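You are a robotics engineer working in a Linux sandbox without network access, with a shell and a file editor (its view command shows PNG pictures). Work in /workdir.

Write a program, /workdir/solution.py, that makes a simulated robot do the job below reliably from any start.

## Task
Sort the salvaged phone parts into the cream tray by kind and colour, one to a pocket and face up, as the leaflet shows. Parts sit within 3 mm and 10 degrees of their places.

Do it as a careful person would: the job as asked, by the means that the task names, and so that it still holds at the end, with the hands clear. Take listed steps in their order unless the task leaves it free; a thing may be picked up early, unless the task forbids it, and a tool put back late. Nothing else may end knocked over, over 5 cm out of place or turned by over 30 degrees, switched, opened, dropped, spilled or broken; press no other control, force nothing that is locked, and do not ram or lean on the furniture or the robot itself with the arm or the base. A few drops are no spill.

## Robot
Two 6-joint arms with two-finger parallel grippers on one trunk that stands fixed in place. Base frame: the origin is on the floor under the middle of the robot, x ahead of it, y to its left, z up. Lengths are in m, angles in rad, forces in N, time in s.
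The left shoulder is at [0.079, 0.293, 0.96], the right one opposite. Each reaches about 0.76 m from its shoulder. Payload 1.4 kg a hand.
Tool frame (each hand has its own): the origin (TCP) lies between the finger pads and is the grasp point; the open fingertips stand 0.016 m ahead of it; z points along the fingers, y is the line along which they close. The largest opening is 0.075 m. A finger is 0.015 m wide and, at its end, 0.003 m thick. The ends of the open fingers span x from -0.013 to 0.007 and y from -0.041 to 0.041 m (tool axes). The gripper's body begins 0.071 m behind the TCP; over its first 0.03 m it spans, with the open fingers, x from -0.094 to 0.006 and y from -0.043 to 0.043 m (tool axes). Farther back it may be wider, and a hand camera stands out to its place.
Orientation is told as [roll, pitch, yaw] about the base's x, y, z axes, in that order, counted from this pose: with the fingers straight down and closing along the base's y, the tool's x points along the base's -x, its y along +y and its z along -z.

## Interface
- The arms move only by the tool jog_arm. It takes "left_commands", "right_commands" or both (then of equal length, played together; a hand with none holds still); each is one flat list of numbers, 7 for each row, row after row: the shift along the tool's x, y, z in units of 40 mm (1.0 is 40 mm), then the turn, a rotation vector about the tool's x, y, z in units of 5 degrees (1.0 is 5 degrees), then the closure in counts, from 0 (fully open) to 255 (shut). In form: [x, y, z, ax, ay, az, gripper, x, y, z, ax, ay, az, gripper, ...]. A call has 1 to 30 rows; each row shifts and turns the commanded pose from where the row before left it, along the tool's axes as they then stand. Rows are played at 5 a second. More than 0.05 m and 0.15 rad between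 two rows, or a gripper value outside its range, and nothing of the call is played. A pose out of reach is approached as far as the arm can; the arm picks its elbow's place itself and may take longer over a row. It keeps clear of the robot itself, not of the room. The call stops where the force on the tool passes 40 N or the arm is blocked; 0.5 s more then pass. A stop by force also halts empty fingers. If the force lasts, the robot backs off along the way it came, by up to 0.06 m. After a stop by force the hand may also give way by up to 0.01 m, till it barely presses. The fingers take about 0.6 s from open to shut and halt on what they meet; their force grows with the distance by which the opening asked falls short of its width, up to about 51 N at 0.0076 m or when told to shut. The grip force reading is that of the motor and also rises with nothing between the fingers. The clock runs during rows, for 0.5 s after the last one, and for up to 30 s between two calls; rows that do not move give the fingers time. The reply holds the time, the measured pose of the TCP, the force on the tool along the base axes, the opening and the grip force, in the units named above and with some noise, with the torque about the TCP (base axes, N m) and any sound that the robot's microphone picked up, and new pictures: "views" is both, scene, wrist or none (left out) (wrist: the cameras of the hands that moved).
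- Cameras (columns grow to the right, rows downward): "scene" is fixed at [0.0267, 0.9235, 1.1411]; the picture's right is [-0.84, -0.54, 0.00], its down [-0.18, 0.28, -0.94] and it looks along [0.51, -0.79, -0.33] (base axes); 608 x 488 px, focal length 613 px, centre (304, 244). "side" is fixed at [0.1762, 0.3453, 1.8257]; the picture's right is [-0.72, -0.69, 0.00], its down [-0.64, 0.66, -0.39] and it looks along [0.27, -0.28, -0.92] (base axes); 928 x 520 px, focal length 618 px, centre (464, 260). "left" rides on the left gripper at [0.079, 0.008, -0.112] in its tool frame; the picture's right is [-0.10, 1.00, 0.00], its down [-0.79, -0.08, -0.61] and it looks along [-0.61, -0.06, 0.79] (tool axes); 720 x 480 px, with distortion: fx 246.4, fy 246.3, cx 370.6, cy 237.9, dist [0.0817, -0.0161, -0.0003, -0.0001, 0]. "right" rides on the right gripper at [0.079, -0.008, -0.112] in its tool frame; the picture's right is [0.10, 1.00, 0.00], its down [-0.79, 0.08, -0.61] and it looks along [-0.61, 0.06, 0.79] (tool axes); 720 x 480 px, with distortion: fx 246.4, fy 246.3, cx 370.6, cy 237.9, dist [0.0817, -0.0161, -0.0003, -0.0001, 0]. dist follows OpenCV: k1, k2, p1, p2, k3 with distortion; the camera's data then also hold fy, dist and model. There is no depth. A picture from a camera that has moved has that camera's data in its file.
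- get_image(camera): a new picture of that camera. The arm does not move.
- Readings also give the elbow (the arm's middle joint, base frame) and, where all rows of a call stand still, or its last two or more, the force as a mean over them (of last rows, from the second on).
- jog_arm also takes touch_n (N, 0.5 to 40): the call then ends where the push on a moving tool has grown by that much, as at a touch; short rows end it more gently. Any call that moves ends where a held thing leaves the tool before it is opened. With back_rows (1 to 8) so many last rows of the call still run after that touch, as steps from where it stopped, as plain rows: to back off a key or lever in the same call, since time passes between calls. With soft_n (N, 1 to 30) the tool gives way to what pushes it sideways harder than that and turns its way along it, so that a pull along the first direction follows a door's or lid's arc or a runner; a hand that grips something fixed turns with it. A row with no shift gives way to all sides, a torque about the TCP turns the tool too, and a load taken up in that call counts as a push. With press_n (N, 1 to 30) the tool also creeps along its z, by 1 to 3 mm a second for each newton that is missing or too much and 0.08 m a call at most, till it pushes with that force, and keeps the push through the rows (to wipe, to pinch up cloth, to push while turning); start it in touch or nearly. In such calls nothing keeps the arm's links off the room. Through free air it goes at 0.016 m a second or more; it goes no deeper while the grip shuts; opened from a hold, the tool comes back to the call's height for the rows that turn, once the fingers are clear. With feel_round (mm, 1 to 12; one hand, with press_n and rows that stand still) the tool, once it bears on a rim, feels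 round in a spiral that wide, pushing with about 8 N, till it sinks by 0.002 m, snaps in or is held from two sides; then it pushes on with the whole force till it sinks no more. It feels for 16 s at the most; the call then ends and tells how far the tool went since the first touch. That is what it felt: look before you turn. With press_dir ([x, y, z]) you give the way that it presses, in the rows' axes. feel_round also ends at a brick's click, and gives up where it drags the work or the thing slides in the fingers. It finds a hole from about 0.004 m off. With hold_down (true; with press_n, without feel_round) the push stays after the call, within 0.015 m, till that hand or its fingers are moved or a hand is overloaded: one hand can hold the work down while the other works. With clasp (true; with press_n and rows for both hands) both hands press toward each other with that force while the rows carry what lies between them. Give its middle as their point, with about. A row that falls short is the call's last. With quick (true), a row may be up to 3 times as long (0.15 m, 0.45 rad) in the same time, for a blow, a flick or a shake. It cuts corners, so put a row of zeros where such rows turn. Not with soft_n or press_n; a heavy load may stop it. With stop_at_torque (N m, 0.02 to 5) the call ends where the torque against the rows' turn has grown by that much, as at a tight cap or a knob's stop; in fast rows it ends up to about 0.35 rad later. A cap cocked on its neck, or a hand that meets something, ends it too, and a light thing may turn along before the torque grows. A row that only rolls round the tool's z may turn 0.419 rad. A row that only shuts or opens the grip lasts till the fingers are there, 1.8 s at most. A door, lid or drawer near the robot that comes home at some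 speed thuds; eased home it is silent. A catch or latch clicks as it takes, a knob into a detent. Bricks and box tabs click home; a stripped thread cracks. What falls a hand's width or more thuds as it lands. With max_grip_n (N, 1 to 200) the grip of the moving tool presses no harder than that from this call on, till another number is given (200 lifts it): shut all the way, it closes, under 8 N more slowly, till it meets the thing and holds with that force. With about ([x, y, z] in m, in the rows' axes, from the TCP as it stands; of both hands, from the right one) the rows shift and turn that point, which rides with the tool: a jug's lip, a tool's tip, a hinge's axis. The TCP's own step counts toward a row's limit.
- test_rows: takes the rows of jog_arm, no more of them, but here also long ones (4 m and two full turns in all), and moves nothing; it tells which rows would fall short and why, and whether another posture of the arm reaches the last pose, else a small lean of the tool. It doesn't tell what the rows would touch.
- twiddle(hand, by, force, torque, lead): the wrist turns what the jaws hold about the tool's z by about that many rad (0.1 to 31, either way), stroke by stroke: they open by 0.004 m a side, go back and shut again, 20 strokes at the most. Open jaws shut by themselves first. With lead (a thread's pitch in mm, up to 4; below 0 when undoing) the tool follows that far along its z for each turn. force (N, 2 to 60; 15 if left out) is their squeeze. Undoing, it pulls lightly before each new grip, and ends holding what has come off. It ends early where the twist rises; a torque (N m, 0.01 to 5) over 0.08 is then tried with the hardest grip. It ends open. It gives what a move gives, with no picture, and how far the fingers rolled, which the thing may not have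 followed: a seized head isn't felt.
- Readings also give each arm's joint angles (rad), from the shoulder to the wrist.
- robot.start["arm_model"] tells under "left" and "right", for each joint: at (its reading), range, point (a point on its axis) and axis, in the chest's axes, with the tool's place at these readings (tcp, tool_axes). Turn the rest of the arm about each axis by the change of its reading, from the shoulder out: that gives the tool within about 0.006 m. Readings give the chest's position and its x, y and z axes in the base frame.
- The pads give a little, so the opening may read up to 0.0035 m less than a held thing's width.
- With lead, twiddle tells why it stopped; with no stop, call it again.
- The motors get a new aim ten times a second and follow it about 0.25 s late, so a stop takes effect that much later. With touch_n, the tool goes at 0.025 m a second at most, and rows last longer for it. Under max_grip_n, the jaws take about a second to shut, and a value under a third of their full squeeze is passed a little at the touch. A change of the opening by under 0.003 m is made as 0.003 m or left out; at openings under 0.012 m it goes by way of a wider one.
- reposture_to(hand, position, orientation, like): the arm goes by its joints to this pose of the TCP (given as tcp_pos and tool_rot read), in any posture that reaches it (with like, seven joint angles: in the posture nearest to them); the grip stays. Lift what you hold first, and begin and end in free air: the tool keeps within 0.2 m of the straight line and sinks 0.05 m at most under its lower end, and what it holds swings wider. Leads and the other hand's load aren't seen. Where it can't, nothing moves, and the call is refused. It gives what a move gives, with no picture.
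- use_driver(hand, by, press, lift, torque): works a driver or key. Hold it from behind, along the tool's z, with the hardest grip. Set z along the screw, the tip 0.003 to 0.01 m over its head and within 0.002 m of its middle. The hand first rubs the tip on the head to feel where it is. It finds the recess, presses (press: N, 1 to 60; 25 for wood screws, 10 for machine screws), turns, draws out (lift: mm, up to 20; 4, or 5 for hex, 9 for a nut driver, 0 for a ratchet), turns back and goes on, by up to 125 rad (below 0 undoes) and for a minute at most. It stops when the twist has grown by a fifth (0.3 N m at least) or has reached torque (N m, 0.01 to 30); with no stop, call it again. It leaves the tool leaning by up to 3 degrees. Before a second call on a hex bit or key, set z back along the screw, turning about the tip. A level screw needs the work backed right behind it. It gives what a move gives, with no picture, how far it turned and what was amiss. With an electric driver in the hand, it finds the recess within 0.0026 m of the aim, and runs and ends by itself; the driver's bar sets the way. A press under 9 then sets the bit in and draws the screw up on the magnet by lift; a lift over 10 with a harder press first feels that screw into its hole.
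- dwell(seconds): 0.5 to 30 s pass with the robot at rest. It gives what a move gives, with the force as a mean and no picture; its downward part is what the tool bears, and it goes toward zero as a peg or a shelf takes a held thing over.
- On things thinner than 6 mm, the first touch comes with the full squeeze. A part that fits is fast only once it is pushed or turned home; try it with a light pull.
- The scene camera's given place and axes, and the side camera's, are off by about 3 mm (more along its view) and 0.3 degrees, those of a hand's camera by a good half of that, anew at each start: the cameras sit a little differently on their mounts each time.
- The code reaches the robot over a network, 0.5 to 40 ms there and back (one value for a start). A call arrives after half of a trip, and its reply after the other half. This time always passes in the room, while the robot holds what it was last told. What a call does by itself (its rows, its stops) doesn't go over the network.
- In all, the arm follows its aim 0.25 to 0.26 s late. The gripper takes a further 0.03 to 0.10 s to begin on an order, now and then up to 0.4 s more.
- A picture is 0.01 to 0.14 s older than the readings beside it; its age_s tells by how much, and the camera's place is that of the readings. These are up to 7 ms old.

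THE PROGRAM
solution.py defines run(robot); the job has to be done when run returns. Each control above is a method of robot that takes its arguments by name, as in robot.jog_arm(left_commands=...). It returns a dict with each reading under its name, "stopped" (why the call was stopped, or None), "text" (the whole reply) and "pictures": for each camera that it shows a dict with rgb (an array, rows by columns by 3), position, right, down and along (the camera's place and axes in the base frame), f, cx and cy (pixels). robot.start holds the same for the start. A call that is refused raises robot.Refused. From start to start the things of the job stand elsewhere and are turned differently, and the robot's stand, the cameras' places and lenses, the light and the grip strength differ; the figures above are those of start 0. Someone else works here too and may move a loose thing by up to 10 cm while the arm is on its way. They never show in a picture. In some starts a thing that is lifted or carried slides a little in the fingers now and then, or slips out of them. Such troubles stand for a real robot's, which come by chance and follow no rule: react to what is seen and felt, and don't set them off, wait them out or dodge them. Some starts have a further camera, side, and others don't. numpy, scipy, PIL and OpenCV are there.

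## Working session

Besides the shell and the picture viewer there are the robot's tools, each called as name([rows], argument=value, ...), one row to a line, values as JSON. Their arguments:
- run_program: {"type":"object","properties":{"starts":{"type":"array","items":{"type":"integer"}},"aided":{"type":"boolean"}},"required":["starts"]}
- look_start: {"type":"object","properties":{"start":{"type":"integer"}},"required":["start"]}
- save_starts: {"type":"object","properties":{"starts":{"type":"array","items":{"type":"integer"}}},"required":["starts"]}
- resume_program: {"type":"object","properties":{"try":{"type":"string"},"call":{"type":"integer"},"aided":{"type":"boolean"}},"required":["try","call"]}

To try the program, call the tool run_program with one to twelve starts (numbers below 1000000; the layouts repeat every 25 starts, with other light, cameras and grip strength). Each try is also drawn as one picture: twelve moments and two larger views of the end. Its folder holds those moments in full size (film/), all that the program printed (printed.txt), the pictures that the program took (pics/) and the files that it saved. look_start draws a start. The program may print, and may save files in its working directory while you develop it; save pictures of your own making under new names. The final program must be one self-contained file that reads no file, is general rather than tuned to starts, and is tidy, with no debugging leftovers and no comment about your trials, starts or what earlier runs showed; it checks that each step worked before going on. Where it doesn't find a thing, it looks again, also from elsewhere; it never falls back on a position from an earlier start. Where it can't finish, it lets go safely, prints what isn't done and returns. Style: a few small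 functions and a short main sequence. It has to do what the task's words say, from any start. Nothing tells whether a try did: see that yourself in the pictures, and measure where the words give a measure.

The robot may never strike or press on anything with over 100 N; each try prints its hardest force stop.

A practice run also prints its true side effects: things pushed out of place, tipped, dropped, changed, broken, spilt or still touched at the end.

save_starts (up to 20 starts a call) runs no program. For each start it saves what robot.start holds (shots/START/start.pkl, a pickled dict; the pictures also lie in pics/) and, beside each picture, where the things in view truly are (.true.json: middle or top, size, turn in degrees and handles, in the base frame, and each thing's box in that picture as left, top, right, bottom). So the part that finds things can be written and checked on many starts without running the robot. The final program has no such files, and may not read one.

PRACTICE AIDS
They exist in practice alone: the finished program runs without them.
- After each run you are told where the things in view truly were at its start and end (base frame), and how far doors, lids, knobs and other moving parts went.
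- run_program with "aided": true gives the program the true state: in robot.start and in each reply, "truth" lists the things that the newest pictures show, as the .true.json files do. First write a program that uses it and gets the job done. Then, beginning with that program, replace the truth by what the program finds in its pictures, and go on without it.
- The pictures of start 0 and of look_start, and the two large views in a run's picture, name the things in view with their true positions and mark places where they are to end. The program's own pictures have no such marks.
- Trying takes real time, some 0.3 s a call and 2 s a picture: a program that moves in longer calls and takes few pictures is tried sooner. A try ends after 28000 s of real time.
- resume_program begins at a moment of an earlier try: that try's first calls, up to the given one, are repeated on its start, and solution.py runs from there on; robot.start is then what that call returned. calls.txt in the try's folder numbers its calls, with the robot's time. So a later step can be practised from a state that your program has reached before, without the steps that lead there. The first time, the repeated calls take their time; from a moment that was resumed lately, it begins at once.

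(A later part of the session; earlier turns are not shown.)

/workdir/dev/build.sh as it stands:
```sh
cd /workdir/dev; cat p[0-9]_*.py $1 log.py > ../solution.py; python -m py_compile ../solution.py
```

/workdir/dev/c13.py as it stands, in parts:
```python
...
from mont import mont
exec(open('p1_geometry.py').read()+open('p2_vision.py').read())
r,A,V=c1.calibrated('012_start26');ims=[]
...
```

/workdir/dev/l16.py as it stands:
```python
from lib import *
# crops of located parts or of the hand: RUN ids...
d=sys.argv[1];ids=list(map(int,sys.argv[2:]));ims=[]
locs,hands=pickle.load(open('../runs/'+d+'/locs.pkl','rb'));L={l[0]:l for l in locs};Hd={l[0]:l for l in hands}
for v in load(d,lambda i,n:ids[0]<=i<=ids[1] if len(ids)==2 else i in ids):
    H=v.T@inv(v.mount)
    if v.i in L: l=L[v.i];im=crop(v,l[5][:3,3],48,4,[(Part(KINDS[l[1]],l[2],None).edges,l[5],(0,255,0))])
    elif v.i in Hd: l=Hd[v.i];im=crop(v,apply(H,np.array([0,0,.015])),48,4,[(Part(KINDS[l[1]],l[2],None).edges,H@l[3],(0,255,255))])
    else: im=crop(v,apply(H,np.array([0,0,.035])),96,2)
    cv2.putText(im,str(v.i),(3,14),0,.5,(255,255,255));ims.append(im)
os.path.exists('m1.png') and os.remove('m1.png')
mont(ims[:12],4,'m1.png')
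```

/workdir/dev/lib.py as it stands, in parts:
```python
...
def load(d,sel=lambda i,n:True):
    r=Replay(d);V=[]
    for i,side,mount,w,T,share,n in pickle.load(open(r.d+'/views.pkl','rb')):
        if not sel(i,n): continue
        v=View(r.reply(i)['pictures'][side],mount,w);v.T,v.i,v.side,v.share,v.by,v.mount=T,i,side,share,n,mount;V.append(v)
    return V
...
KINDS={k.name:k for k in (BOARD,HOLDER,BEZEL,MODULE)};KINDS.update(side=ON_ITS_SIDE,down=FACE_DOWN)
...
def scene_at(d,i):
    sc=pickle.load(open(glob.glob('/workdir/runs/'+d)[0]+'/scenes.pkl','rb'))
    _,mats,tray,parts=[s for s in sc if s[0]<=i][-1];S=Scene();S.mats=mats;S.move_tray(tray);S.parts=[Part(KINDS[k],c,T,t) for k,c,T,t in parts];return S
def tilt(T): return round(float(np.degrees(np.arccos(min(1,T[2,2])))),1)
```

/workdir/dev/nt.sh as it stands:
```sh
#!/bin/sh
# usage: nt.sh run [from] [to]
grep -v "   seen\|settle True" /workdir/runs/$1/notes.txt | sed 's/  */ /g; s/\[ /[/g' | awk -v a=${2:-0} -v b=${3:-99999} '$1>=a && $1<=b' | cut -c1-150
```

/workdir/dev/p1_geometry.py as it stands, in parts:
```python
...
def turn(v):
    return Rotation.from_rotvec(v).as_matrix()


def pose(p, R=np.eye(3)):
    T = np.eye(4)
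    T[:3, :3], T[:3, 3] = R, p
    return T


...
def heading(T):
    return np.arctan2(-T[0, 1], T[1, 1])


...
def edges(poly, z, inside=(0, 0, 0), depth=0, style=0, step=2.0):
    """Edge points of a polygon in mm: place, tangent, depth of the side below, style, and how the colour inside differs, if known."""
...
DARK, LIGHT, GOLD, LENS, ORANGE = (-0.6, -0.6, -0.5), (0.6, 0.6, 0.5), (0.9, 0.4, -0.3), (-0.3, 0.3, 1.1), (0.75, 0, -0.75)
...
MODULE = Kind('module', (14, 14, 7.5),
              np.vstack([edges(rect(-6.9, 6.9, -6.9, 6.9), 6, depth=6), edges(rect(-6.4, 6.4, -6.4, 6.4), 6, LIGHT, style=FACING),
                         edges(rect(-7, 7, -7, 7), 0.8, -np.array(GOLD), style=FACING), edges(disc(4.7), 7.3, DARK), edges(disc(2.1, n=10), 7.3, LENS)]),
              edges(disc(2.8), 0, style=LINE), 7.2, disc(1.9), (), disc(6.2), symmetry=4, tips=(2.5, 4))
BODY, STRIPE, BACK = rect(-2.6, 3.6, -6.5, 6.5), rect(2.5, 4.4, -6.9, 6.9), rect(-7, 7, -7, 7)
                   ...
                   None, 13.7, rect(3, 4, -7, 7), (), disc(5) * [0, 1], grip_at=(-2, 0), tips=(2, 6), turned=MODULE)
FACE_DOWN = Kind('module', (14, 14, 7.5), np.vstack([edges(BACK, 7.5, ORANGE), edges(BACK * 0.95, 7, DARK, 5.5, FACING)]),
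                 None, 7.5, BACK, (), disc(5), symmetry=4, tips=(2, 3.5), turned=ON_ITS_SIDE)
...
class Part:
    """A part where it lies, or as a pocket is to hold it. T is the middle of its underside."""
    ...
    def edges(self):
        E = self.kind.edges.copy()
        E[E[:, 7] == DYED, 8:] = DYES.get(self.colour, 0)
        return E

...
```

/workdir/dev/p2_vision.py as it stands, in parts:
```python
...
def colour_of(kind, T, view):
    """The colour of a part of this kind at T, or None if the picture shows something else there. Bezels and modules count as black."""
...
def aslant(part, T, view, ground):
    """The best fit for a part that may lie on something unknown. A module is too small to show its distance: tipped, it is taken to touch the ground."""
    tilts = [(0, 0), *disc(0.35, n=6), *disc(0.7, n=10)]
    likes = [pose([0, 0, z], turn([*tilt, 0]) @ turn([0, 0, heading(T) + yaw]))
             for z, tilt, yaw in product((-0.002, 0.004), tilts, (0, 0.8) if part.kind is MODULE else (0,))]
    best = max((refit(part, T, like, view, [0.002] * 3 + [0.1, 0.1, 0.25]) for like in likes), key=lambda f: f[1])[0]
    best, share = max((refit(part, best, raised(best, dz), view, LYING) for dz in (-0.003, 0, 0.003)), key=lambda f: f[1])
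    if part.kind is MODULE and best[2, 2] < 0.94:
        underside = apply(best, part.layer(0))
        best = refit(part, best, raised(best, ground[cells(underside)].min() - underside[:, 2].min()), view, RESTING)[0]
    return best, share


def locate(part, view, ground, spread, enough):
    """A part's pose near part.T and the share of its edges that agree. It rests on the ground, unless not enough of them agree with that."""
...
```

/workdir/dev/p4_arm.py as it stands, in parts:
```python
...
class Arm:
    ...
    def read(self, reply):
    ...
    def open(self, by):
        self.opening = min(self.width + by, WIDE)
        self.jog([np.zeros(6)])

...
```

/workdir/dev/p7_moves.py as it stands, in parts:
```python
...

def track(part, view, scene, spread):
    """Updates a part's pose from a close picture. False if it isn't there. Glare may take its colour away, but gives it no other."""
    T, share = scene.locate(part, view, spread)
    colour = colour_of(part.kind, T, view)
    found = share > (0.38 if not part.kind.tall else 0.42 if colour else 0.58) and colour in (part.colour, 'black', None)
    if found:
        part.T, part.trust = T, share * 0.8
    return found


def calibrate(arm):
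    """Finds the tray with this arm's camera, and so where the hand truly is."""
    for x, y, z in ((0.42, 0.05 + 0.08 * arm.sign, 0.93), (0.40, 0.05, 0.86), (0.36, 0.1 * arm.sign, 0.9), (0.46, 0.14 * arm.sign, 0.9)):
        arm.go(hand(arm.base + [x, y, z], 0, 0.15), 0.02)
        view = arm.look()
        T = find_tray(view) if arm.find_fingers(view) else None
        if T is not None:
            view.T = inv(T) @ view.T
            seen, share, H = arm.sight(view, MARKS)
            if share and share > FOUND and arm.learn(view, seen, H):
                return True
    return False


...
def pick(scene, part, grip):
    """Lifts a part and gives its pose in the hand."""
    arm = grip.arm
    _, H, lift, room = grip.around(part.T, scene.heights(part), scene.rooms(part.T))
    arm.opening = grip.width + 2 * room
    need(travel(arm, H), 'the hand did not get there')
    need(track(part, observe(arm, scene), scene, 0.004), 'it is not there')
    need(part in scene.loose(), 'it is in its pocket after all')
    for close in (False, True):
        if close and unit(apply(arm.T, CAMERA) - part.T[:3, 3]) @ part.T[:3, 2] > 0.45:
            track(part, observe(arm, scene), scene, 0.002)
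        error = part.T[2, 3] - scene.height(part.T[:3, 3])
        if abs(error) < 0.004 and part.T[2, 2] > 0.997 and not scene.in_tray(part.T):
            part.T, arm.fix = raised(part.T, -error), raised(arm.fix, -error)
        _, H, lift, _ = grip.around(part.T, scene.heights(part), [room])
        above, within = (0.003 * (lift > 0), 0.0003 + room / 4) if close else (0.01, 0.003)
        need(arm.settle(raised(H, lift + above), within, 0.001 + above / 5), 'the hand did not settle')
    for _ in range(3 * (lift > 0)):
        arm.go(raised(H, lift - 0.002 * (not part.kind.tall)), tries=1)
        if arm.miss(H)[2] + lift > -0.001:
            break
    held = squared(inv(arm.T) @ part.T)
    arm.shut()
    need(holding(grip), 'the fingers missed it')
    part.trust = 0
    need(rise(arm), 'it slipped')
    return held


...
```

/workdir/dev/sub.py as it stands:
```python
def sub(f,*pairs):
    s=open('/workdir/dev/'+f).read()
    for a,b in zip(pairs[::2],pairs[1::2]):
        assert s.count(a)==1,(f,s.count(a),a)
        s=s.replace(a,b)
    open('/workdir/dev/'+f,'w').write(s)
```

run_program(starts=[60,64])

```text
start 60: the program ran to its end; ended at 718 s after 335 calls; force stops 0; side effects: none; picture: runs/029_start60/film.png
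truly, at the start (base frame, m): charge port board middle [0.565, -0.362, 0.732], turned 75.0 degrees; charge port board middle [0.63, -0.367, 0.732], turned -110.0 degrees; charge port board middle [0.569, 0.361, 0.732], turned 101.0 degrees; charge port board middle [0.632, 0.361, 0.732], turned 101.0 degrees; charge port board middle [0.574, 0.269, 0.732], turned -84.0 degrees; charge port board middle [0.446, 0.36, 0.732], turned -96.0 degrees; dual sim holder middle [0.508, -0.267, 0.731], turned -95.0 degrees; dual sim holder middle [0.575, -0.271, 0.731], turned 87.0 degrees; dual sim holder middle [0.503, -0.36, 0.731], turned 84.0 degrees; dual sim holder middle [0.388, 0.362, 0.736], turned -115.0 degrees; dual sim holder middle [0.637, -0.274, 0.731], turned -104.0 degrees; dual sim holder middle [0.63, 0.269, 0.731], turned 75.0 degrees; camera bezel middle [0.39, -0.26, 0.731], turned -111.0 degrees; camera module middle [0.343, 0.089, 0.724], turned 174.0 degrees; camera bezel middle [0.38, -0.352, 0.731], turned -81.0 degrees; camera module middle [0.673, -0.376, 0.726], turned 111.0 degrees
truly, at the end (base frame, m): charge port board middle [0.565, -0.362, 0.732], turned 75.0 degrees; charge port board middle [0.63, -0.367, 0.732], turned -110.0 degrees; charge port board middle [0.569, 0.361, 0.732], turned 101.0 degrees; charge port board middle [0.632, 0.361, 0.732], turned 101.0 degrees; charge port board middle [0.574, 0.269, 0.732], turned -84.0 degrees; charge port board middle [0.446, 0.36, 0.732], turned -96.0 degrees; dual sim holder middle [0.508, -0.267, 0.731], turned -95.0 degrees; dual sim holder middle [0.575, -0.271, 0.731], turned 87.0 degrees; dual sim holder middle [0.503, -0.36, 0.731], turned 84.0 degrees; dual sim holder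 middle [0.387, 0.362, 0.731], turned -114.0 degrees; dual sim holder middle [0.637, -0.274, 0.731], turned -104.0 degrees; dual sim holder middle [0.63, 0.269, 0.731], turned 75.0 degrees; camera bezel middle [0.39, -0.26, 0.731], turned -111.0 degrees; camera module middle [0.511, 0.107, 0.731], turned 180.0 degrees; camera bezel middle [0.38, -0.352, 0.731], turned -81.0 degrees; camera module middle [0.461, 0.107, 0.731], turned 1.0 degrees

start 64: the program ran to its end; ended at 1036 s after 444 calls; force stops 0; side effects: none; picture: runs/029_start64/film.png
truly, at the start (base frame, m): charge port board middle [0.519, -0.326, 0.732], turned 77.0 degrees; charge port board middle [0.583, -0.329, 0.732], turned -108.0 degrees; charge port board middle [0.571, 0.369, 0.732], turned 102.0 degrees; charge port board middle [0.634, 0.371, 0.732], turned 103.0 degrees; charge port board middle [0.579, 0.278, 0.732], turned -82.0 degrees; charge port board middle [0.449, 0.365, 0.732], turned -94.0 degrees; dual sim holder middle [0.459, -0.232, 0.731], turned -93.0 degrees; dual sim holder middle [0.526, -0.234, 0.731], turned 89.0 degrees; dual sim holder middle [0.457, -0.329, 0.736], turned 85.0 degrees; dual sim holder middle [0.39, 0.363, 0.731], turned -109.0 degrees; dual sim holder middle [0.589, -0.236, 0.731], turned -102.0 degrees; dual sim holder middle [0.635, 0.279, 0.731], turned 77.0 degrees; camera bezel middle [0.341, -0.229, 0.731], turned -110.0 degrees; camera module middle [0.354, 0.321, 0.727], turned 96.0 degrees; camera bezel middle [0.333, -0.321, 0.731], turned -80.0 degrees; camera module middle [0.448, -0.342, 0.731], turned -13.0 degrees
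truly, at the end (base frame, m): charge port board middle [0.519, -0.326, 0.732], turned 77.0 degrees; charge port board middle [0.583, -0.329, 0.732], turned -108.0 degrees; charge port board middle [0.571, 0.369, 0.732], turned 102.0 degrees; charge port board middle [0.634, 0.371, 0.732], turned 103.0 degrees; charge port board middle [0.579, 0.278, 0.732], turned -82.0 degrees; charge port board middle [0.449, 0.364, 0.732], turned -94.0 degrees; dual sim holder middle [0.459, -0.232, 0.731], turned -93.0 degrees; dual sim holder middle [0.526, -0.234, 0.731], turned 89.0 degrees; dual sim holder middle [0.457, -0.326, 0.731], turned 86.0 degrees; dual sim holder middle [0.39, 0.363, 0.731], turned -109.0 degrees; dual sim holder middle [0.589, -0.236, 0.731], turned -102.0 degrees; dual sim holder middle [0.635, 0.279, 0.731], turned 77.0 degrees; camera bezel middle [0.341, -0.229, 0.731], turned -110.0 degrees; camera module middle [0.461, 0.145, 0.731], turned 90.0 degrees; camera bezel middle [0.333, -0.321, 0.731], turned -80.0 degrees; camera module middle [0.411, 0.107, 0.731], turned 91.0 degrees
Trouble with a module: it is not there.
Trouble with a module: it is not there.
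Trouble with a module: it is not there.
Trouble with a module: it is not there.
Trouble with a module: it is not there.
Trouble with a module: it is not there.
Trouble with a module: it is not there.
Trouble with a module: it is not there.
Trouble with a module: it did not get there.
```

```bash
cd /workdir/dev; ./nt.sh 029_start60 50 | grep -v " obs \|refind\|mats" | cut -c1-125 | grep -v "there \(bezel\|.* holder\|.* board\)" | head -70
```

```text
51 PLAN module [-133.6 368.5 0.7 -461.3 478.8 1099.2] 0.46 ('left', 16, 0, 3) to [-155. 165. 785.4] s 2.0
54 locate module black share 0.66 moved [4.3 3.7 -0.2 21.3] z 0.4 tilt 36.4 | loc None view 53
56 locate module None share 0.35 moved [1.2 4.5 -4.3 23.3] z -3.9 tilt 0.2 | loc None view 55
58 shut 13.5 tip [-130.7 370.8 4.6]
61 in hand [-1.4 -0.1 -0.6 0.6 22.6 -2.6] 0.57 wide [-1.5 -0.4 27.8] 0.59 view 60
67 locate module black share 0.78 moved [-0.9 0.8 0. -3. ] z -7.0 tilt 0.4 | loc 0.68 [0.9 0.1 -0.4] view 66
67 LIES module [0.3 0.3 0. 1.5 -8.6 -1576. ] False
67 EXAMINE [-133.6 368.5 0.7]
73 MESS module [-154.7 165.3 -7. -1.8 -7.8 -790.6] left -27.0 1
75 locate module None share 0.0 moved [-0. 0. -0. 0.] z -7.0 tilt 0.0 | loc 0.96 [0.2 -1.3 -1.4] view 74
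75 FAILED it is not there
75 EXAMINE [-154.7 165.3 -7. ]
81 there module [-186.5 79.7 -7. 0.3 -4.7 -102.4] 0.88 False
81 there module [-183.9 108.5 -6.8 -6.4 7.3 785.1] 0.81 False
81 PLAN module [-183.9 108.5 -6.8 -6.4 7.3 785.1] 0.81 ('left', 16, 3, 0) to [-17.4 135.5 0. ] s 0.6
83 locate module black share 0.8 moved [0.2 -0.2 -0.2 5.1] z -6.9 tilt 0.5 | loc 0.72 [-0.7 0.1 0.1] view 82
85 locate module black share 0.71 moved [-0. 0.2 0. -12.7] z -7.0 tilt 0.5 | loc 0.58 [0.1 0.8 0.2] view 84
87 shut 13.2 tip [-186.5 111.7 -5.7]
90 in hand [0.2 -0. -0. -2. -31. 3.7] 0.61 wide [-0.2 0.1 -82.5] 0.67 view 89
96 RELEASE module [0.4 -0. 4.2 -27.5 -38.8 1562.5] tip z 6.0
99 locate module black share 0.63 moved [-0.7 0.6 -0.1 44.2] z -0.1 tilt 0.4 | loc 0.84 [-0.4 -0. -0.8] view 98
99 LIES module [-0.3 0.6 -0.1 -4.6 -5.8 1606.7] seated
99 MESS module [-186.5 79.7 -7. 0.3 -4.7 -102.4] left -27.0 3
101 locate module black share 0.84 moved [-0.4 -0.6 -0.1 -5.5] z -7.1 tilt 0.2 | loc 0.86 [0.9 0.3 -0.8] view 100
103 locate module black share 0.73 moved [0. -0. -0.4 16.1] z -7.4 tilt 0.2 | loc 0.86 [0.4 0.4 -0.8] view 102
105 shut 13.8 tip [-186.6 93.4 0.5]
111 EXAMINE [-155.2 -79.9 0. ]
119 there down [-159.7 -73.9 -6.7 -0.8 0.2 -2130.6] 0.72 False
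119 MESS module [-159.7 -73.9 -6.7 -0.8 0.2 -2130.6] right -27.0 3
123 locate down black share 0.56 moved [0.2 -0.2 -0.3 0.2] z -7.0 tilt 0.0 | loc 0.91 [-0.2 -1.7 -0.8] view 122
125 locate down None share 0.1 moved [0.2 0. -0. 19.4] z -7.0 tilt 0.0 | loc 0.89 [-0.4 -0.5 -1.1] view 124
128 shut 13.5 tip [-147.8 -81.1 1. ]
134 EXAMINE [-158. 24.3 0. ]
141 there module [-158.8 17. -7.2 -6. -2.9 1087. ] 0.72 False
141 PLAN module [-158.8 17. -7.2 -6. -2.9 1087. ] 0.72 ('left', 22, 3, 0) to [-17.4 97.3 0. ] s 1.4
143 locate module black share 0.74 moved [0.1 -0.1 0.2 42.2] z -7.0 tilt 0.4 | loc 0.73 [-0.3 0.4 -0.7] view 142
147 locate module black share 0.67 moved [-0. -0.2 -0. 2.4] z -7.0 tilt 0.5 | loc 0.7 [0.1 -0.2 0.5] view 146
149 shut 13.5 tip [-162. 17.4 -5.9]
152 in hand [-0.8 -0.1 -0.4 -0.2 -12.7 1.3] 0.61 wide [-0.7 -1.3 -61.3] 0.58 view 151
156 RELEASE module [-0.3 -0.1 4.1 0.6 -35.7 1562.2] tip z 5.1
159 locate module black share 0.6 moved [0.2 0.2 -0.2 20.9] z -0.2 tilt 0.2 | loc 0.84 [-0.2 0.4 -0.9] view 158
159 LIES module [-0.1 0.2 -0.2 4.3 -1.6 1582.9] seated
159 MESS module [6.2 419. -6.9 1.9 -7.7 820. ] left 0.0 3
161 locate module black share 0.85 moved [0.3 -0.6 -0. -16.5] z -7.0 tilt 0.6 | loc 0.38 [1.5 -2.3 2.6] view 160
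163 locate module black share 0.66 moved [0.4 -0.3 -0.2 -2.4] z -7.2 tilt 0.2 | loc 0.33 [1.2 -0.3 1.5] view 162
166 shut 13.5 tip [-0.6 426.1 -2.1]
173 EXAMINE [-157.9 -78.5 0. ]
181 there down [-128.3 -93.5 -6.9 4.9 -4.7 -1881. ] 0.43 False
181 PLAN down [-128.3 -93.5 -6.9 4.9 -4.7 -1881. ] 0.43 ('right', 50, 1, 0) to [-155. -150. -1047.2] s 2.4
183 locate down black share 0.6 moved [-0.5 0.1 0.1 -2.4] z -6.9 tilt 0.7 | loc 0.92 [-0.2 -1.2 0.8] view 182
188 shut 13.2 tip [-130.6 -92.5 -5.1]
191 in hand [0.4 -0.1 0.2 -3.5 -33.1 4.4] 0.67 wide [0.7 -0.6 -37.9] 0.73 view 190
196 locate side black share 0.48 moved [0.9 -0.4 0.1 153.5] z -6.9 tilt 0.2 | loc 0.93 [-0.1 0.7 0.5] view 195
196 LIES module [-0.8 -1.4 0.1 1.6 3.4 135.9] False
196 PLAN side [-155.8 -151.4 -6.9 -0.3 3.8 -911.3] 0.39 ('right', 50, 0, 0) to [-155. -150. -1047.2] s 2.4
198 locate side black share 0.65 moved [-0.1 0.6 0.1 -182.6] z -6.8 tilt 0.6 | loc 0.87 [0.3 -0.7 0.4] view 197
205 shut 13.5 tip [-155.6 -149.7 -5.1]
208 in hand [0.2 0.1 0. 1.3 -9.9 -2.3] 0.86 wide [0.3 -0.1 -14.6] 0.86 view 207
213 locate module black share 0.91 moved [-0.3 -1.4 0. 18.6] z -7.0 tilt 0.4 | loc 0.92 [0.2 -0.2 0.4] view 212
213 LIES module [-1.3 -1.7 0. 5.6 3.9 11.1] False
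213 PLAN module [-156.3 -151.7 -7. 3. 6.4 -1036.1] 0.73 ('left', 27, 0, 0) to [-68.5 135.5 0. ] s 1.5
216 locate module black share 0.73 moved [0.4 -0.6 0.1 -9.9] z -6.9 tilt 0.4 | loc 0.73 [-0.4 0.3 -1.5] view 215
218 locate module black share 0.72 moved [-0.1 0.4 0.1 17.4] z -6.9 tilt 0.2 | loc 0.7 [0.2 0. -0.9] view 217
220 shut 13.5 tip [-158.1 -150.1 -4.6]
223 in hand [-1.4 0.1 -0.9 0.1 -13.3 0.5] 0.54 wide [-2. -0.6 -78. ] 0.55 view 222
229 RELEASE module [0.2 -0.1 4. 1.7 1.8 -0.1] tip z 5.9
232 locate module black share 0.7 moved [0.8 -0.1 -0. -7.6] z -0.0 tilt 0.4 | loc 0.72 [0.1 0.2 0.2] view 231
232 LIES module [1. -0.2 -0. 2.4 -7.1 -7.8] seated
232 MESS module [140.9 -382.9 -5.4 -52.6 239.8 354.9] right 43.0 0
236 locate module black share 0.72 moved [2.4 -5.3 2.4 -7.2] z -3.0 tilt 11.4 | loc None view 235
```

```bash
cd /workdir/dev; ./nt.sh 029_start64 50 | grep -v " obs \|refind\|mats" | cut -c1-125 | grep -v "there \(bezel\|.* holder\|.* board\)" | head -110
```

```text
53 PLAN module [-29.8 -351.7 0.6 341.9 -598.5 1197.6] 0.67 ('right', 8, 2, 0) to [-155. -150. 785.4] s 1.1
55 locate module None share 0.28 moved [-5.2 -5.2 -4.7 114.9] z -4.1 tilt 0.1 | loc None view 54
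55 FAILED it is not there
55 EXAMINE [-29.8 -351.7 0.6]
61 there module [-30.8 -350.6 0.1 424.7 -573. 1255.9] 0.71 False
61 MESS module [-211.2 111. -6.8 8.2 5.1 -200. ] left -27.0 3
64 locate module black share 0.85 moved [-0.1 -0.1 -0.2 -11.3] z -7.0 tilt 0.5 | loc 0.92 [4.4 0.4 -1. ] view 63
66 locate module black share 0.79 moved [-0. -0.2 0.1 2.9] z -6.9 tilt 0.5 | loc 0.95 [0.4 0.7 -2.5] view 65
69 shut 13.7 tip [-207.7 124.2 1.7]
77 EXAMINE [-154.9 -114.8 0. ]
84 there down [-161.3 -104.1 -6.8 0.3 -5.8 492.4] 0.76 False
84 PLAN down [-161.3 -104.1 -6.8 0.3 -5.8 492.4] 0.76 ('right', 50, 1, 0) to [-155. -150. -1047.2] s 0.9
87 TRAY MOVED [1.1 -0.5 0. 0. 0. -2. ]
87 locate down None share 0.4 moved [1.1 -0.3 -0.2 -13. ] z -6.9 tilt 0.2 | loc 0.9 [-0.8 0.2 0.2] view 86
87 FAILED it is not there
87 EXAMINE [-161.3 -104.1 -6.8]
93 there down [-160.7 -104.3 -6.7 9. 0.2 -2647.4] 0.75 False
93 PLAN down [-160.7 -104.3 -6.7 9. 0.2 -2647.4] 0.75 ('right', 50, 3, 0) to [-155. -150. -1047.2] s 2.1
96 TRAY MOVED [1.7 -1.3 0. 0. 0. 0.7]
96 locate down None share 0.46 moved [1.4 -1.4 -0.2 -4.2] z -6.9 tilt 0.2 | loc 0.92 [-0.9 1.3 1.2] view 95
96 FAILED it is not there
96 EXAMINE [-160.7 -104.3 -6.7]
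102 there down [-159.8 -105.3 -6.7 5.8 -0.5 -2643.4] 0.83 False
102 PLAN down [-159.8 -105.3 -6.7 5.8 -0.5 -2643.4] 0.83 ('right', 50, 3, 0) to [-155. -150. -1047.2] s 0.8
105 locate down None share 0.39 moved [1. -4.1 -0.3 -5.7] z -7.0 tilt 0.1 | loc 0.3 [-1.8 -5.8 -4.7] view 104
105 FAILED it is not there
105 EXAMINE [-159.8 -105.3 -6.7]
111 there down [-159.7 -105.4 -6.7 5.7 -1.4 -2642.4] 0.79 False
111 PLAN module [-126.7 312.5 -3.9 -5.1 14.8 83.6] 0.59 ('left', 8, 0, 0) to [-15.8 134.1 0.7] s 1.4
114 locate module black share 0.78 moved [1.6 -0.7 0.2 36.5] z -3.7 tilt 0.4 | loc 0.9 [0.7 -1.3 2.2] view 113
117 locate module black share 0.62 moved [-0.3 0.2 0.6 -29.6] z -3.4 tilt 0.4 | loc 0.88 [0.3 -1.5 1.5] view 116
120 shut 13.4 tip [-129.9 312.7 0.6]
123 in hand [1.9 -0.1 1.2 -0.8 -28.1 0.5] 0.59 wide [1.6 1.5 -76.7] 0.6 view 122
128 RELEASE module [-0.2 0.1 2.4 6. -38.7 -8.8] tip z 6.0
131 locate module black share 0.71 moved [-0.5 -0. 0.1 19.8] z 0.1 tilt 0.4 | loc 0.87 [0.8 -0.6 -0.6] view 130
131 LIES module [-0.7 0.1 0.1 1.4 -7.5 11. ] seated
131 MESS module [-159.7 -105.4 -6.7 5.7 -1.4 -2642.4] right -27.0 3
134 TRAY MOVED [0.3 2.2 0. 0. 0. 3.2]
134 locate down black share 0.54 moved [-1.1 2.9 -0.3 -1.6] z -7.0 tilt 0.0 | loc 0.91 [1.1 -3.1 -2. ] view 133
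136 locate down None share 0.21 moved [0.1 -0. 0. 0.6] z -7.0 tilt 0.0 | loc 0.92 [-0.1 0.3 -2.4] view 135
138 shut 13.4 tip [-155.2 -115.3 0.4]
146 EXAMINE [-154.5 96.9 0. ]
153 there module [-160.8 92.9 -7.1 -7. -2.9 1133.9] 0.84 False
153 MESS module [-160.8 92.9 -7.1 -7. -2.9 1133.9] left -27.0 2
155 locate module black share 0.91 moved [-0.4 0.1 0.1 -0.2] z -7.0 tilt 0.3 | loc 0.9 [1.1 1.5 -2.5] view 154
158 locate module black share 0.84 moved [0.1 -0.1 -0. 8.4] z -7.0 tilt 0.4 | loc 0.92 [0.4 2.4 -2.9] view 157
160 shut 13.7 tip [-156.5 105.8 -0.2]
168 EXAMINE [-155.2 -115.9 0. ]
175 there down [-158.5 -107.4 -6.8 6.5 -4.9 -1670.1] 0.83 False
175 PLAN down [-158.5 -107.4 -6.8 6.5 -4.9 -1670.1] 0.83 ('right', 50, 2, 0) to [-155. -150. -1047.2] s 0.9
178 locate down None share 0.52 moved [-0.1 -0.7 -0.1 -4.8] z -6.9 tilt 0.4 | loc 0.95 [-1.6 5.1 3. ] view 177
178 FAILED it is not there
178 EXAMINE [-158.5 -107.4 -6.8]
185 there down [-158.5 -107.3 -6.8 -7.8 -1.2 3043.5] 0.81 False
185 PLAN down [-158.5 -107.3 -6.8 -7.8 -1.2 3043.5] 0.81 ('right', 50, 3, 0) to [-155. -150. -1047.2] s 1.2
188 locate down None share 0.52 moved [-0.1 -0.5 -0.1 -7.7] z -6.9 tilt 0.3 | loc 0.95 [-1. 2. 1.] view 187
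188 FAILED it is not there
188 EXAMINE [-158.5 -107.3 -6.8]
195 there down [-158.5 -107.3 -6.9 -5. -5.1 1471.1] 0.8 False
195 PLAN down [-158.5 -107.3 -6.9 -5. -5.1 1471.1] 0.8 ('right', 50, 0, 0) to [-155. -150. -1047.2] s 2.0
198 locate down None share 0.49 moved [-0.1 -0.5 -0. -8.3] z -6.9 tilt 0.3 | loc 0.95 [-1. 0.9 0.7] view 197
198 FAILED it is not there
198 EXAMINE [-158.5 -107.3 -6.9]
205 there down [-158.5 -107.3 -6.8 0. -6. -95.6] 0.78 False
205 PLAN down [-158.5 -107.3 -6.8 0. -6. -95.6] 0.78 ('right', 8, 0, 1) to [-155. -10. 0.] s 3.7
207 locate down black share 0.86 moved [-0.1 -0.1 -0.1 -5.1] z -6.9 tilt 0.7 | loc 0.77 [-0.2 0.6 -0.9] view 206
210 locate down black share 0.48 moved [-0. 0.1 -0.1 -9.8] z -7.1 tilt 0.5 | loc 0.87 [-0.1 0.6 -1.1] view 209
212 shut 13.6 tip [-165.5 -106.1 -6.2]
215 in hand [0. 0. 0.1 -0.7 -13.6 1.3] 0.35 wide [-0.4 0. -81.5] 0.43 view 214
220 locate down black share 0.85 moved [-2.2 1.5 0.2 -23.9] z -6.8 tilt 0.5 | loc 0.91 [0. -0.9 -3.2] view 219
220 LIES module [-2.2 1.3 0.2 8.7 -5.6 1544.1] False
220 PLAN down [-157.2 -8.7 -6.8 8.7 -5.6 1544.1] 0.68 ('right', 50, 0, 0) to [-155. -150. -1047.2] s 2.1
222 locate down None share 0.59 moved [-0.1 -0.1 0. 2.2] z -6.8 tilt 0.6 | loc 0.93 [-1.4 -0.2 -1.4] view 221
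227 shut 13.2 tip [-155.8 -7.6 -4. ]
230 in hand [1.4 0.2 0.8 2.4 -25.7 0.6] 0.73 wide [1.7 0.3 -25.9] 0.73 view 229
235 locate side black share 0.6 moved [-1.9 -1.9 0.1 5.3] z -6.9 tilt 0.1 | loc 0.93 [1.7 2.3 1.2] view 234
235 LIES module [0.7 -3.1 0.1 -0.5 -2.3 -11.1] False
235 PLAN side [-154.3 -153.1 -6.9 0.7 -2.3 -1058.3] 0.48 ('right', 0, 0, 0) to [-155. -10. 1570.8] s 5.6
237 locate side black share 0.61 moved [0.1 0.6 0.1 6.7] z -6.8 tilt 0.5 | loc 0.88 [-0.5 1.5 0.5] view 236
240 locate side black share 0.37 moved [-1.4 -0.9 0.2 -14. ] z -6.8 tilt 0.5 | loc 0.9 [-0. 1.6 0.1] view 239
245 shut 13.4 tip [-157. -142.5 -2.7]
248 in hand [1.7 -0. 0.8 1. 22.8 -1.5] 0.27 wide [2.5 0.4 94.3] 0.43 view 247
253 locate side black share 0.61 moved [-2. 1.3 0.2 -16. ] z -6.8 tilt 0.6 | loc 0.91 [0.1 0.2 -3.3] view 252
253 LIES module [-1.7 2.4 0.2 -2.3 -10.8 -13.2] False
253 PLAN side [-156.7 -7.6 -6.8 -10.3 -6.6 1557.6] 0.49 ('right', 50, 0, 0) to [-155. -150. -1047.2] s 2.3
255 locate side black share 0.53 moved [0.3 -0. -0. 1.5] z -6.8 tilt 0.2 | loc 0.93 [-1.6 0.3 -1.5] view 254
261 shut 13.4 tip [-157.2 -8.4 -5.2]
264 in hand [1.4 -0.2 0.7 -0.4 -18.8 -2.9] 0.85 wide [1.5 0.5 -22.4] 0.86 view 263
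271 locate module black share 0.94 moved [0.5 -1.9 0.1 -29.8] z -6.9 tilt 0.4 | loc 0.94 [2.1 0.9 1. ] view 270
271 LIES module [0.2 -1.4 0.1 4.5 5.7 -32.3] False
271 PLAN module [-154.8 -151.4 -6.9 1.1 7.6 -1079.5] 0.76 ('left', 22, 0, 0) to [-17.4 99.4 3.2] s 1.4
274 locate module black share 0.78 moved [-0.2 -0.9 0.1 23.1] z -6.8 tilt 0.4 | loc 0.82 [0.5 1.5 -4.3] view 273
276 locate module black share 0.71 moved [0.4 0.2 0.2 -1.1] z -6.8 tilt 0.4 | loc 0.8 [1.4 -0.1 -4.1] view 275
278 shut 13.4 tip [-155.5 -149.9 -4.1]
281 in hand [0.9 -0.1 0.2 -0.3 -12.7 -0.4] 0.6 wide [2. -1.6 -2.9] 0.63 view 280
287 RELEASE module [0.5 0.4 2.4 6.6 -37. -13.8] tip z 5.8
290 locate module black share 0.62 moved [-0.7 -1. -0.2 -0.9] z -0.2 tilt 0.2 | loc 0.86 [0.2 2.1 0.2] view 289
290 LIES module [-0.1 -0.6 -0.2 1. -3.5 -14.5] seated
290 MESS module [44.8 417.9 -7.1 -4. -8.5 376.2] left -27.0 1
293 locate module black share 0.94 moved [-0.1 1.8 -0. 29.4] z -7.1 tilt 0.4 | loc None view 292
295 locate module black share 0.76 moved [0.8 0.3 -0.2 -3.2] z -7.2 tilt 0.5 | loc None view 294
298 shut 13.6 tip [50.4 408. 1. ]
305 EXAMINE [-155.8 -113.7 0. ]
312 there down [-164.7 -98.6 -6.8 8.5 2.9 -2712. ] 0.77 False
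312 PLAN down [-164.7 -98.6 -6.8 8.5 2.9 -2712. ] 0.77 ('right', 50, 3, 0) to [-155. -150. -1047.2] s 1.9
315 locate down None share 0.35 moved [-0.2 -0.6 -0.1 3.7] z -6.9 tilt 0.1 | loc 0.93 [0.1 1. 2.1] view 314
315 FAILED it is not there
315 EXAMINE [-164.7 -98.6 -6.8]
321 there down [-164.8 -98.5 -6.7 7.4 -1.2 -2711.7] 0.8 False
321 PLAN down [-164.8 -98.5 -6.7 7.4 -1.2 -2711.7] 0.8 ('right', 8, 2, 1) to [-155. -10. 0.] s 3.5
```

```bash
cd /workdir/dev; ./nt.sh 029_start64 321 | grep  "FAIL\|STOP\|go failed\|LIES\|there" | cut -c1-125; ./nt.sh 029_start60 232 | grep  "FAIL\|STOP\|go failed\|LIES\|there" | cut -c1-125;  python l16.py 029_start64 86 104 133 135 177 209 214 239 247 254 314 54
```

```text
321 there down [-164.8 -98.5 -6.7 7.4 -1.2 -2711.7] 0.8 False
339 LIES module [-0.9 0.7 0.2 6.5 7.1 -1584. ] False
347 STOPPED stopped in row 29 (right hand): the held thing left the tool; the commanded pose is now the measured one
347 go failed False [-0. 0.8 -1.5 -3.9 4.2 0.1]
347 FAILED it did not get there
355 there bezel [-138.8 -239.6 3.1 -2.8 4.5 1229. ] 0.9 False
355 there module [-184.4 -96.7 -6.6 -9.4 3.6 591.8] 0.8 False
379 LIES module [-0.3 -0.5 0.1 -5.6 -7.1 1559.2] seated
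402 there down [-160.5 87.2 -6.8 4.6 -8. -2095.7] 0.74 False
423 there module [-157.4 -109.2 -6.9 0.5 2.7 507.5] 0.83 False
443 LIES module [0.4 0.4 0.2 -5.8 1. 1539.7] seated
232 LIES module [1. -0.2 -0. 2.4 -7.1 -7.8] seated
254 there module [-154.9 25.8 -7.2 -10. -4.2 885.7] 0.73 False
274 there down [-174.2 -66.4 -6.7 -2.7 -0.8 984.4] 0.69 False
274 there yellow holder [-127.8 -101.9 -6.8 -8.7 -0.4 -326.2] 0.2 False
274 there yellow holder [-121.2 -83.4 -7.6 0.1 6.6 2824.7] 0.19 False
292 LIES module [1.5 -1. 0. -3.5 5.2 76.7] False
313 LIES module [0.3 0.8 0.1 4.1 5.5 37.8] False
334 LIES module [0.4 0.5 0. -0.3 -8. 7.8] seated
```

View /workdir/dev/m1.png

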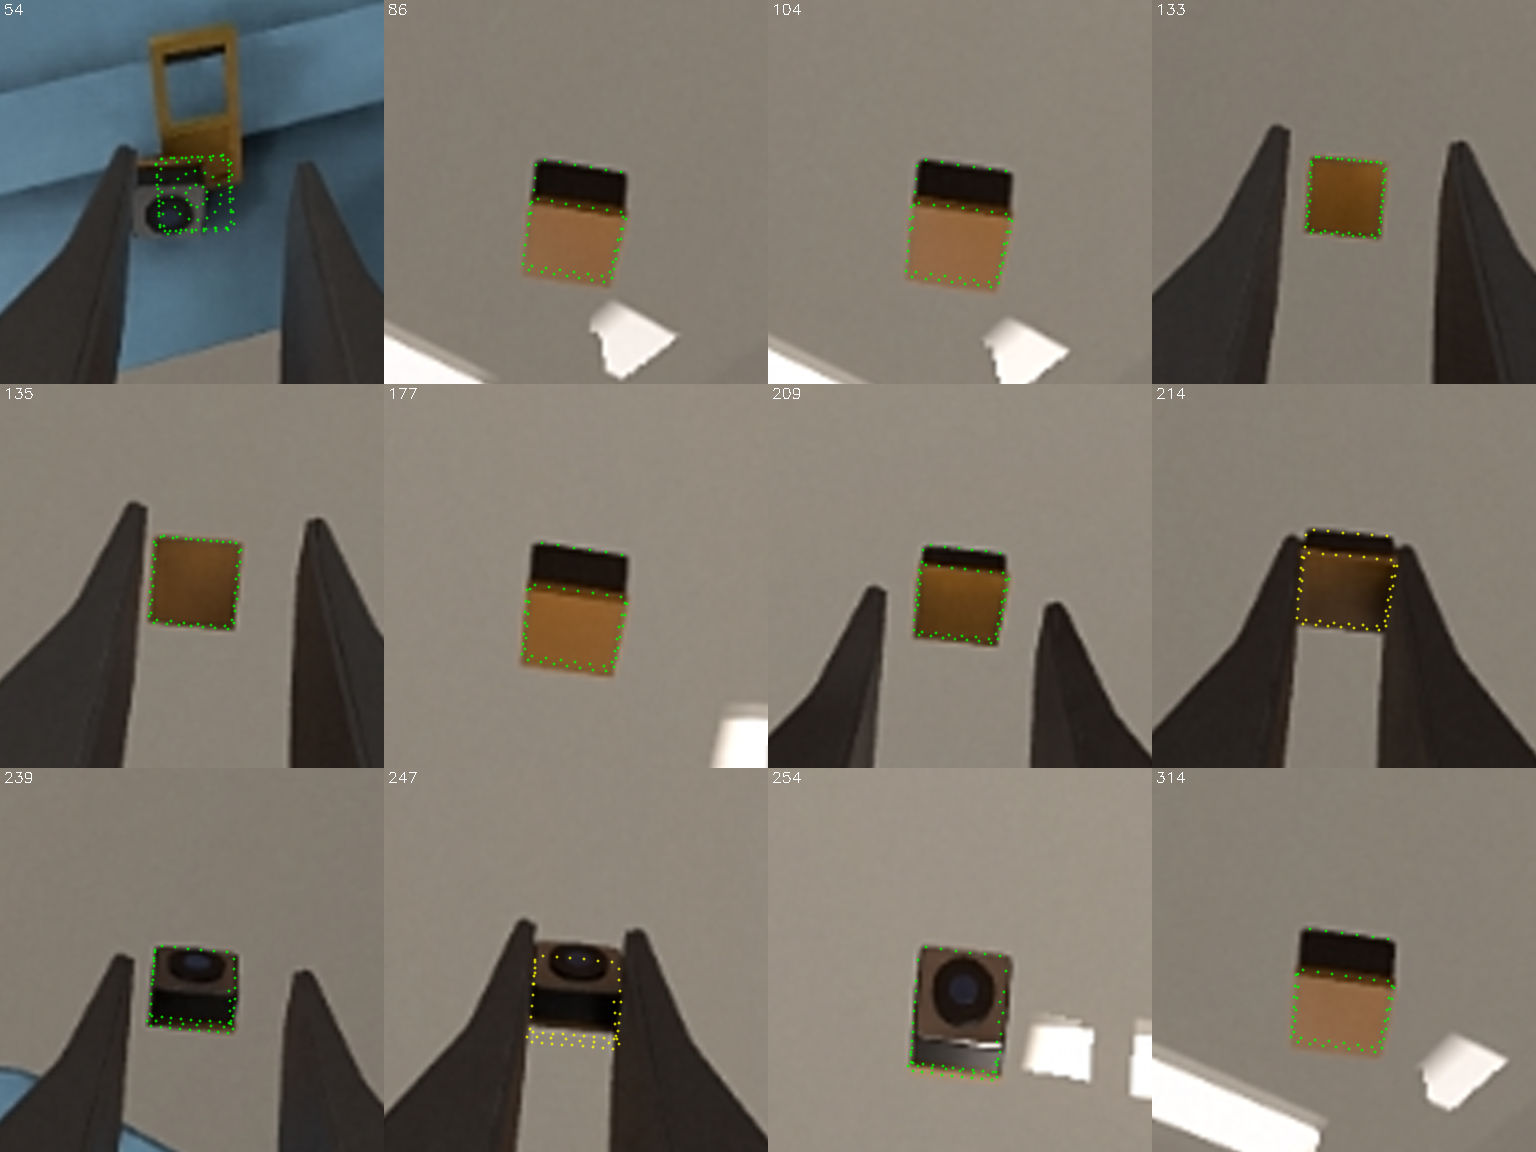

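```bash
cd /workdir/dev; cat > e.py <<'EOF'
from sub import sub
sub('p1_geometry.py','edges(BACK, 7.5, ORANGE)','edges(BACK, 7.5)')
sub('p2_vision.py','''    likes = [pose([0, 0, z], turn([*tilt, 0]) @ turn([0, 0, heading(T) + yaw]))
             for z,''','''    likes = [T] + [pose([0, 0, z], turn([*tilt, 0]) @ turn([0, 0, heading(T) + yaw]))
                   for z,''')
s=open('p7_moves.py').read();a=s.index('def track');b=s.index('def calibrate')
open('p7_moves.py','w').write(s[:a]+'''def track(part, view, scene, *spreads):
    """Updates a part's pose from a close picture. False if it isn't there. Glare may take its colour away, but gives it no other."""
    for spread in spreads:
        T, share = scene.locate(part, view, spread)
        colour = colour_of(part.kind, T, view)
        if share > (0.38 if part.kind is not MODULE else 0.42 if colour else 0.58) and colour in (part.colour, 'black', None):
            part.T, part.trust = T, share * 0.8
            return True
    return False


'''+s[b:])
sub('p7_moves.py',"scene, 0.004), 'it is not there')","scene, 0.004, 0.008), 'it is not there')")
EOF
python e.py; cat > d2.py <<'EOF'
from lib import *
d='029_start64'
locs,hands=pickle.load(open('../runs/'+d+'/locs.pkl','rb'));L={l[0]:l for l in locs}
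for v in load(d,lambda i,n:i in (54,86,104,133,135,177,209,239,314)):
    l=L[v.i];sc=scene_at(d,v.i);p=Part(KINDS[l[1]],l[2],l[3]);print(v.i,l[1],track(p,v,sc,.004,.008),round(p.trust/.8,2),p.T[:3,3]*1e3,tilt(p.T))
EOF
python d2.py; sh build.sh
```

```text
54 module True 0.7 [ -39.8 -354.9    0.5] 36.7
86 down True 0.76 [-160.7 -103.6   -6.7] 0.9
104 down True 0.81 [-159.2 -108.8   -6.9] 1.0
133 down True 0.94 [-160.7 -102.5   -6.7] 0.1
135 down True 0.91 [-160.7 -102.6   -6.6] 0.1
177 down True 0.6 [-158.6 -107.6   -7.2] 0.7
209 down True 0.82 [-158.7 -107.3   -6.8] 0.7
239 side False 1.25 [-154.1 -152.5   -7. ] 0.5
314 down True 0.72 [-165.4  -98.4   -6.8] 0.5
```

```bash
cd /workdir; ls; ls dev; wc -l dev/p[0-9]_*.py solution.py; cat dev/build.sh; cat dev/sm.sh
```

```text
__pycache__
dev
pics
runs
shots
solution.py
start0
F016left.pkl
F016right.pkl
F018left.pkl
F018right.pkl
S18.pkl
__pycache__
a.pkl
a1.py
a2.py
a3.py
a4.py
a5.py
a6.py
a7.py
allviews.pkl
allviews2.pkl
b.pkl
b1.py
b2.py
b3.py
b4.py
bak
build.sh
c1.py
c10.py
c11.py
c12.py
c13.py
c14.py
c15.py
c2.py
c3.py
c4.py
c5.py
c6.py
c7.py
c8.py
c9.py
core.py
core_old.py
d1.py
d10.py
d11.py
d12.py
d13.py
d2.py
d3.py
d4.py
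d5.py
d6.py
d7.py
d8.py
d9.py
det29.pkl
det35.pkl
det39.pkl
det43.pkl
det45.pkl
det47.pkl
e.py
e1.py
e2.py
e3.py
e4.py
edge.py
f1.py
f2.py
f3.py
f4.py
f5.py
f6.py
f7.py
fits.pkl
flip.py
g1.py
g29.png
g35.png
g39.png
g43.png
g45.png
g47.png
geo.py
h1.py
holders.pkl
hues.pkl
jarm.py
k1.py
k10.py
k11.py
k12.py
k2.py
k3.py
k4.py
k5.py
k6.py
k7.py
k8.py
k9.py
kin.py
l1.py
l10.py
l11.py
l12.py
l13.py
l14.py
l15.py
l16.py
l2.py
l3.py
l4.py
l5.py
l6.py
l7.py
l8.py
l9.py
leaf.png
lib.py
log.py
m1.png
m2.png
m20.py
m21.py
m22.py
m23.py
m24.py
m25.py
m5.png
m6.png
mask_left.png
mask_right.png
mods.pkl
mods2.pkl
mont.py
nt.sh
o1.txt
o2.txt
p1_geometry.py
p2_vision.py
p3_tray.py
p4_arm.py
p5_scene.py
p6_plan.py
p7_moves.py
replay.py
rot.py
sm.sh
st.py
sub.py
t1.py
t10.py
t11.py
t12.py
t13.py
t2.py
t3.py
t4.py
t5.py
t6.py
t7.py
t8.py
t9.py
trayviews.pkl
truth.py
x_fric.py
x_ik.py
x_main.py
x_reach.py
x_survey.py
xarm.py
   211 dev/p1_geometry.py
   256 dev/p2_vision.py
    43 dev/p3_tray.py
   220 dev/p4_arm.py
   108 dev/p5_scene.py
   117 dev/p6_plan.py
   330 dev/p7_moves.py
  1408 solution.py
  2693 total
cd /workdir/dev; cat p[0-9]_*.py $1 log.py > ../solution.py; python -m py_compile ../solution.py
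#!/bin/sh
# short summary
for d in /workdir/runs/$1; do echo "== $d"; grep "FAILED\|STOPPED\|SOUND\|NOT SEATED\|TRAY MOVED\|SURVEY\|EXAMINE\|CHECK\|END\|settle False\|go failed\|FINAL.*False" $d/notes.txt | sed 's/  */ /g; s/\[ /[/g' | cut -c1-110 | head -${2:-40}; done
```

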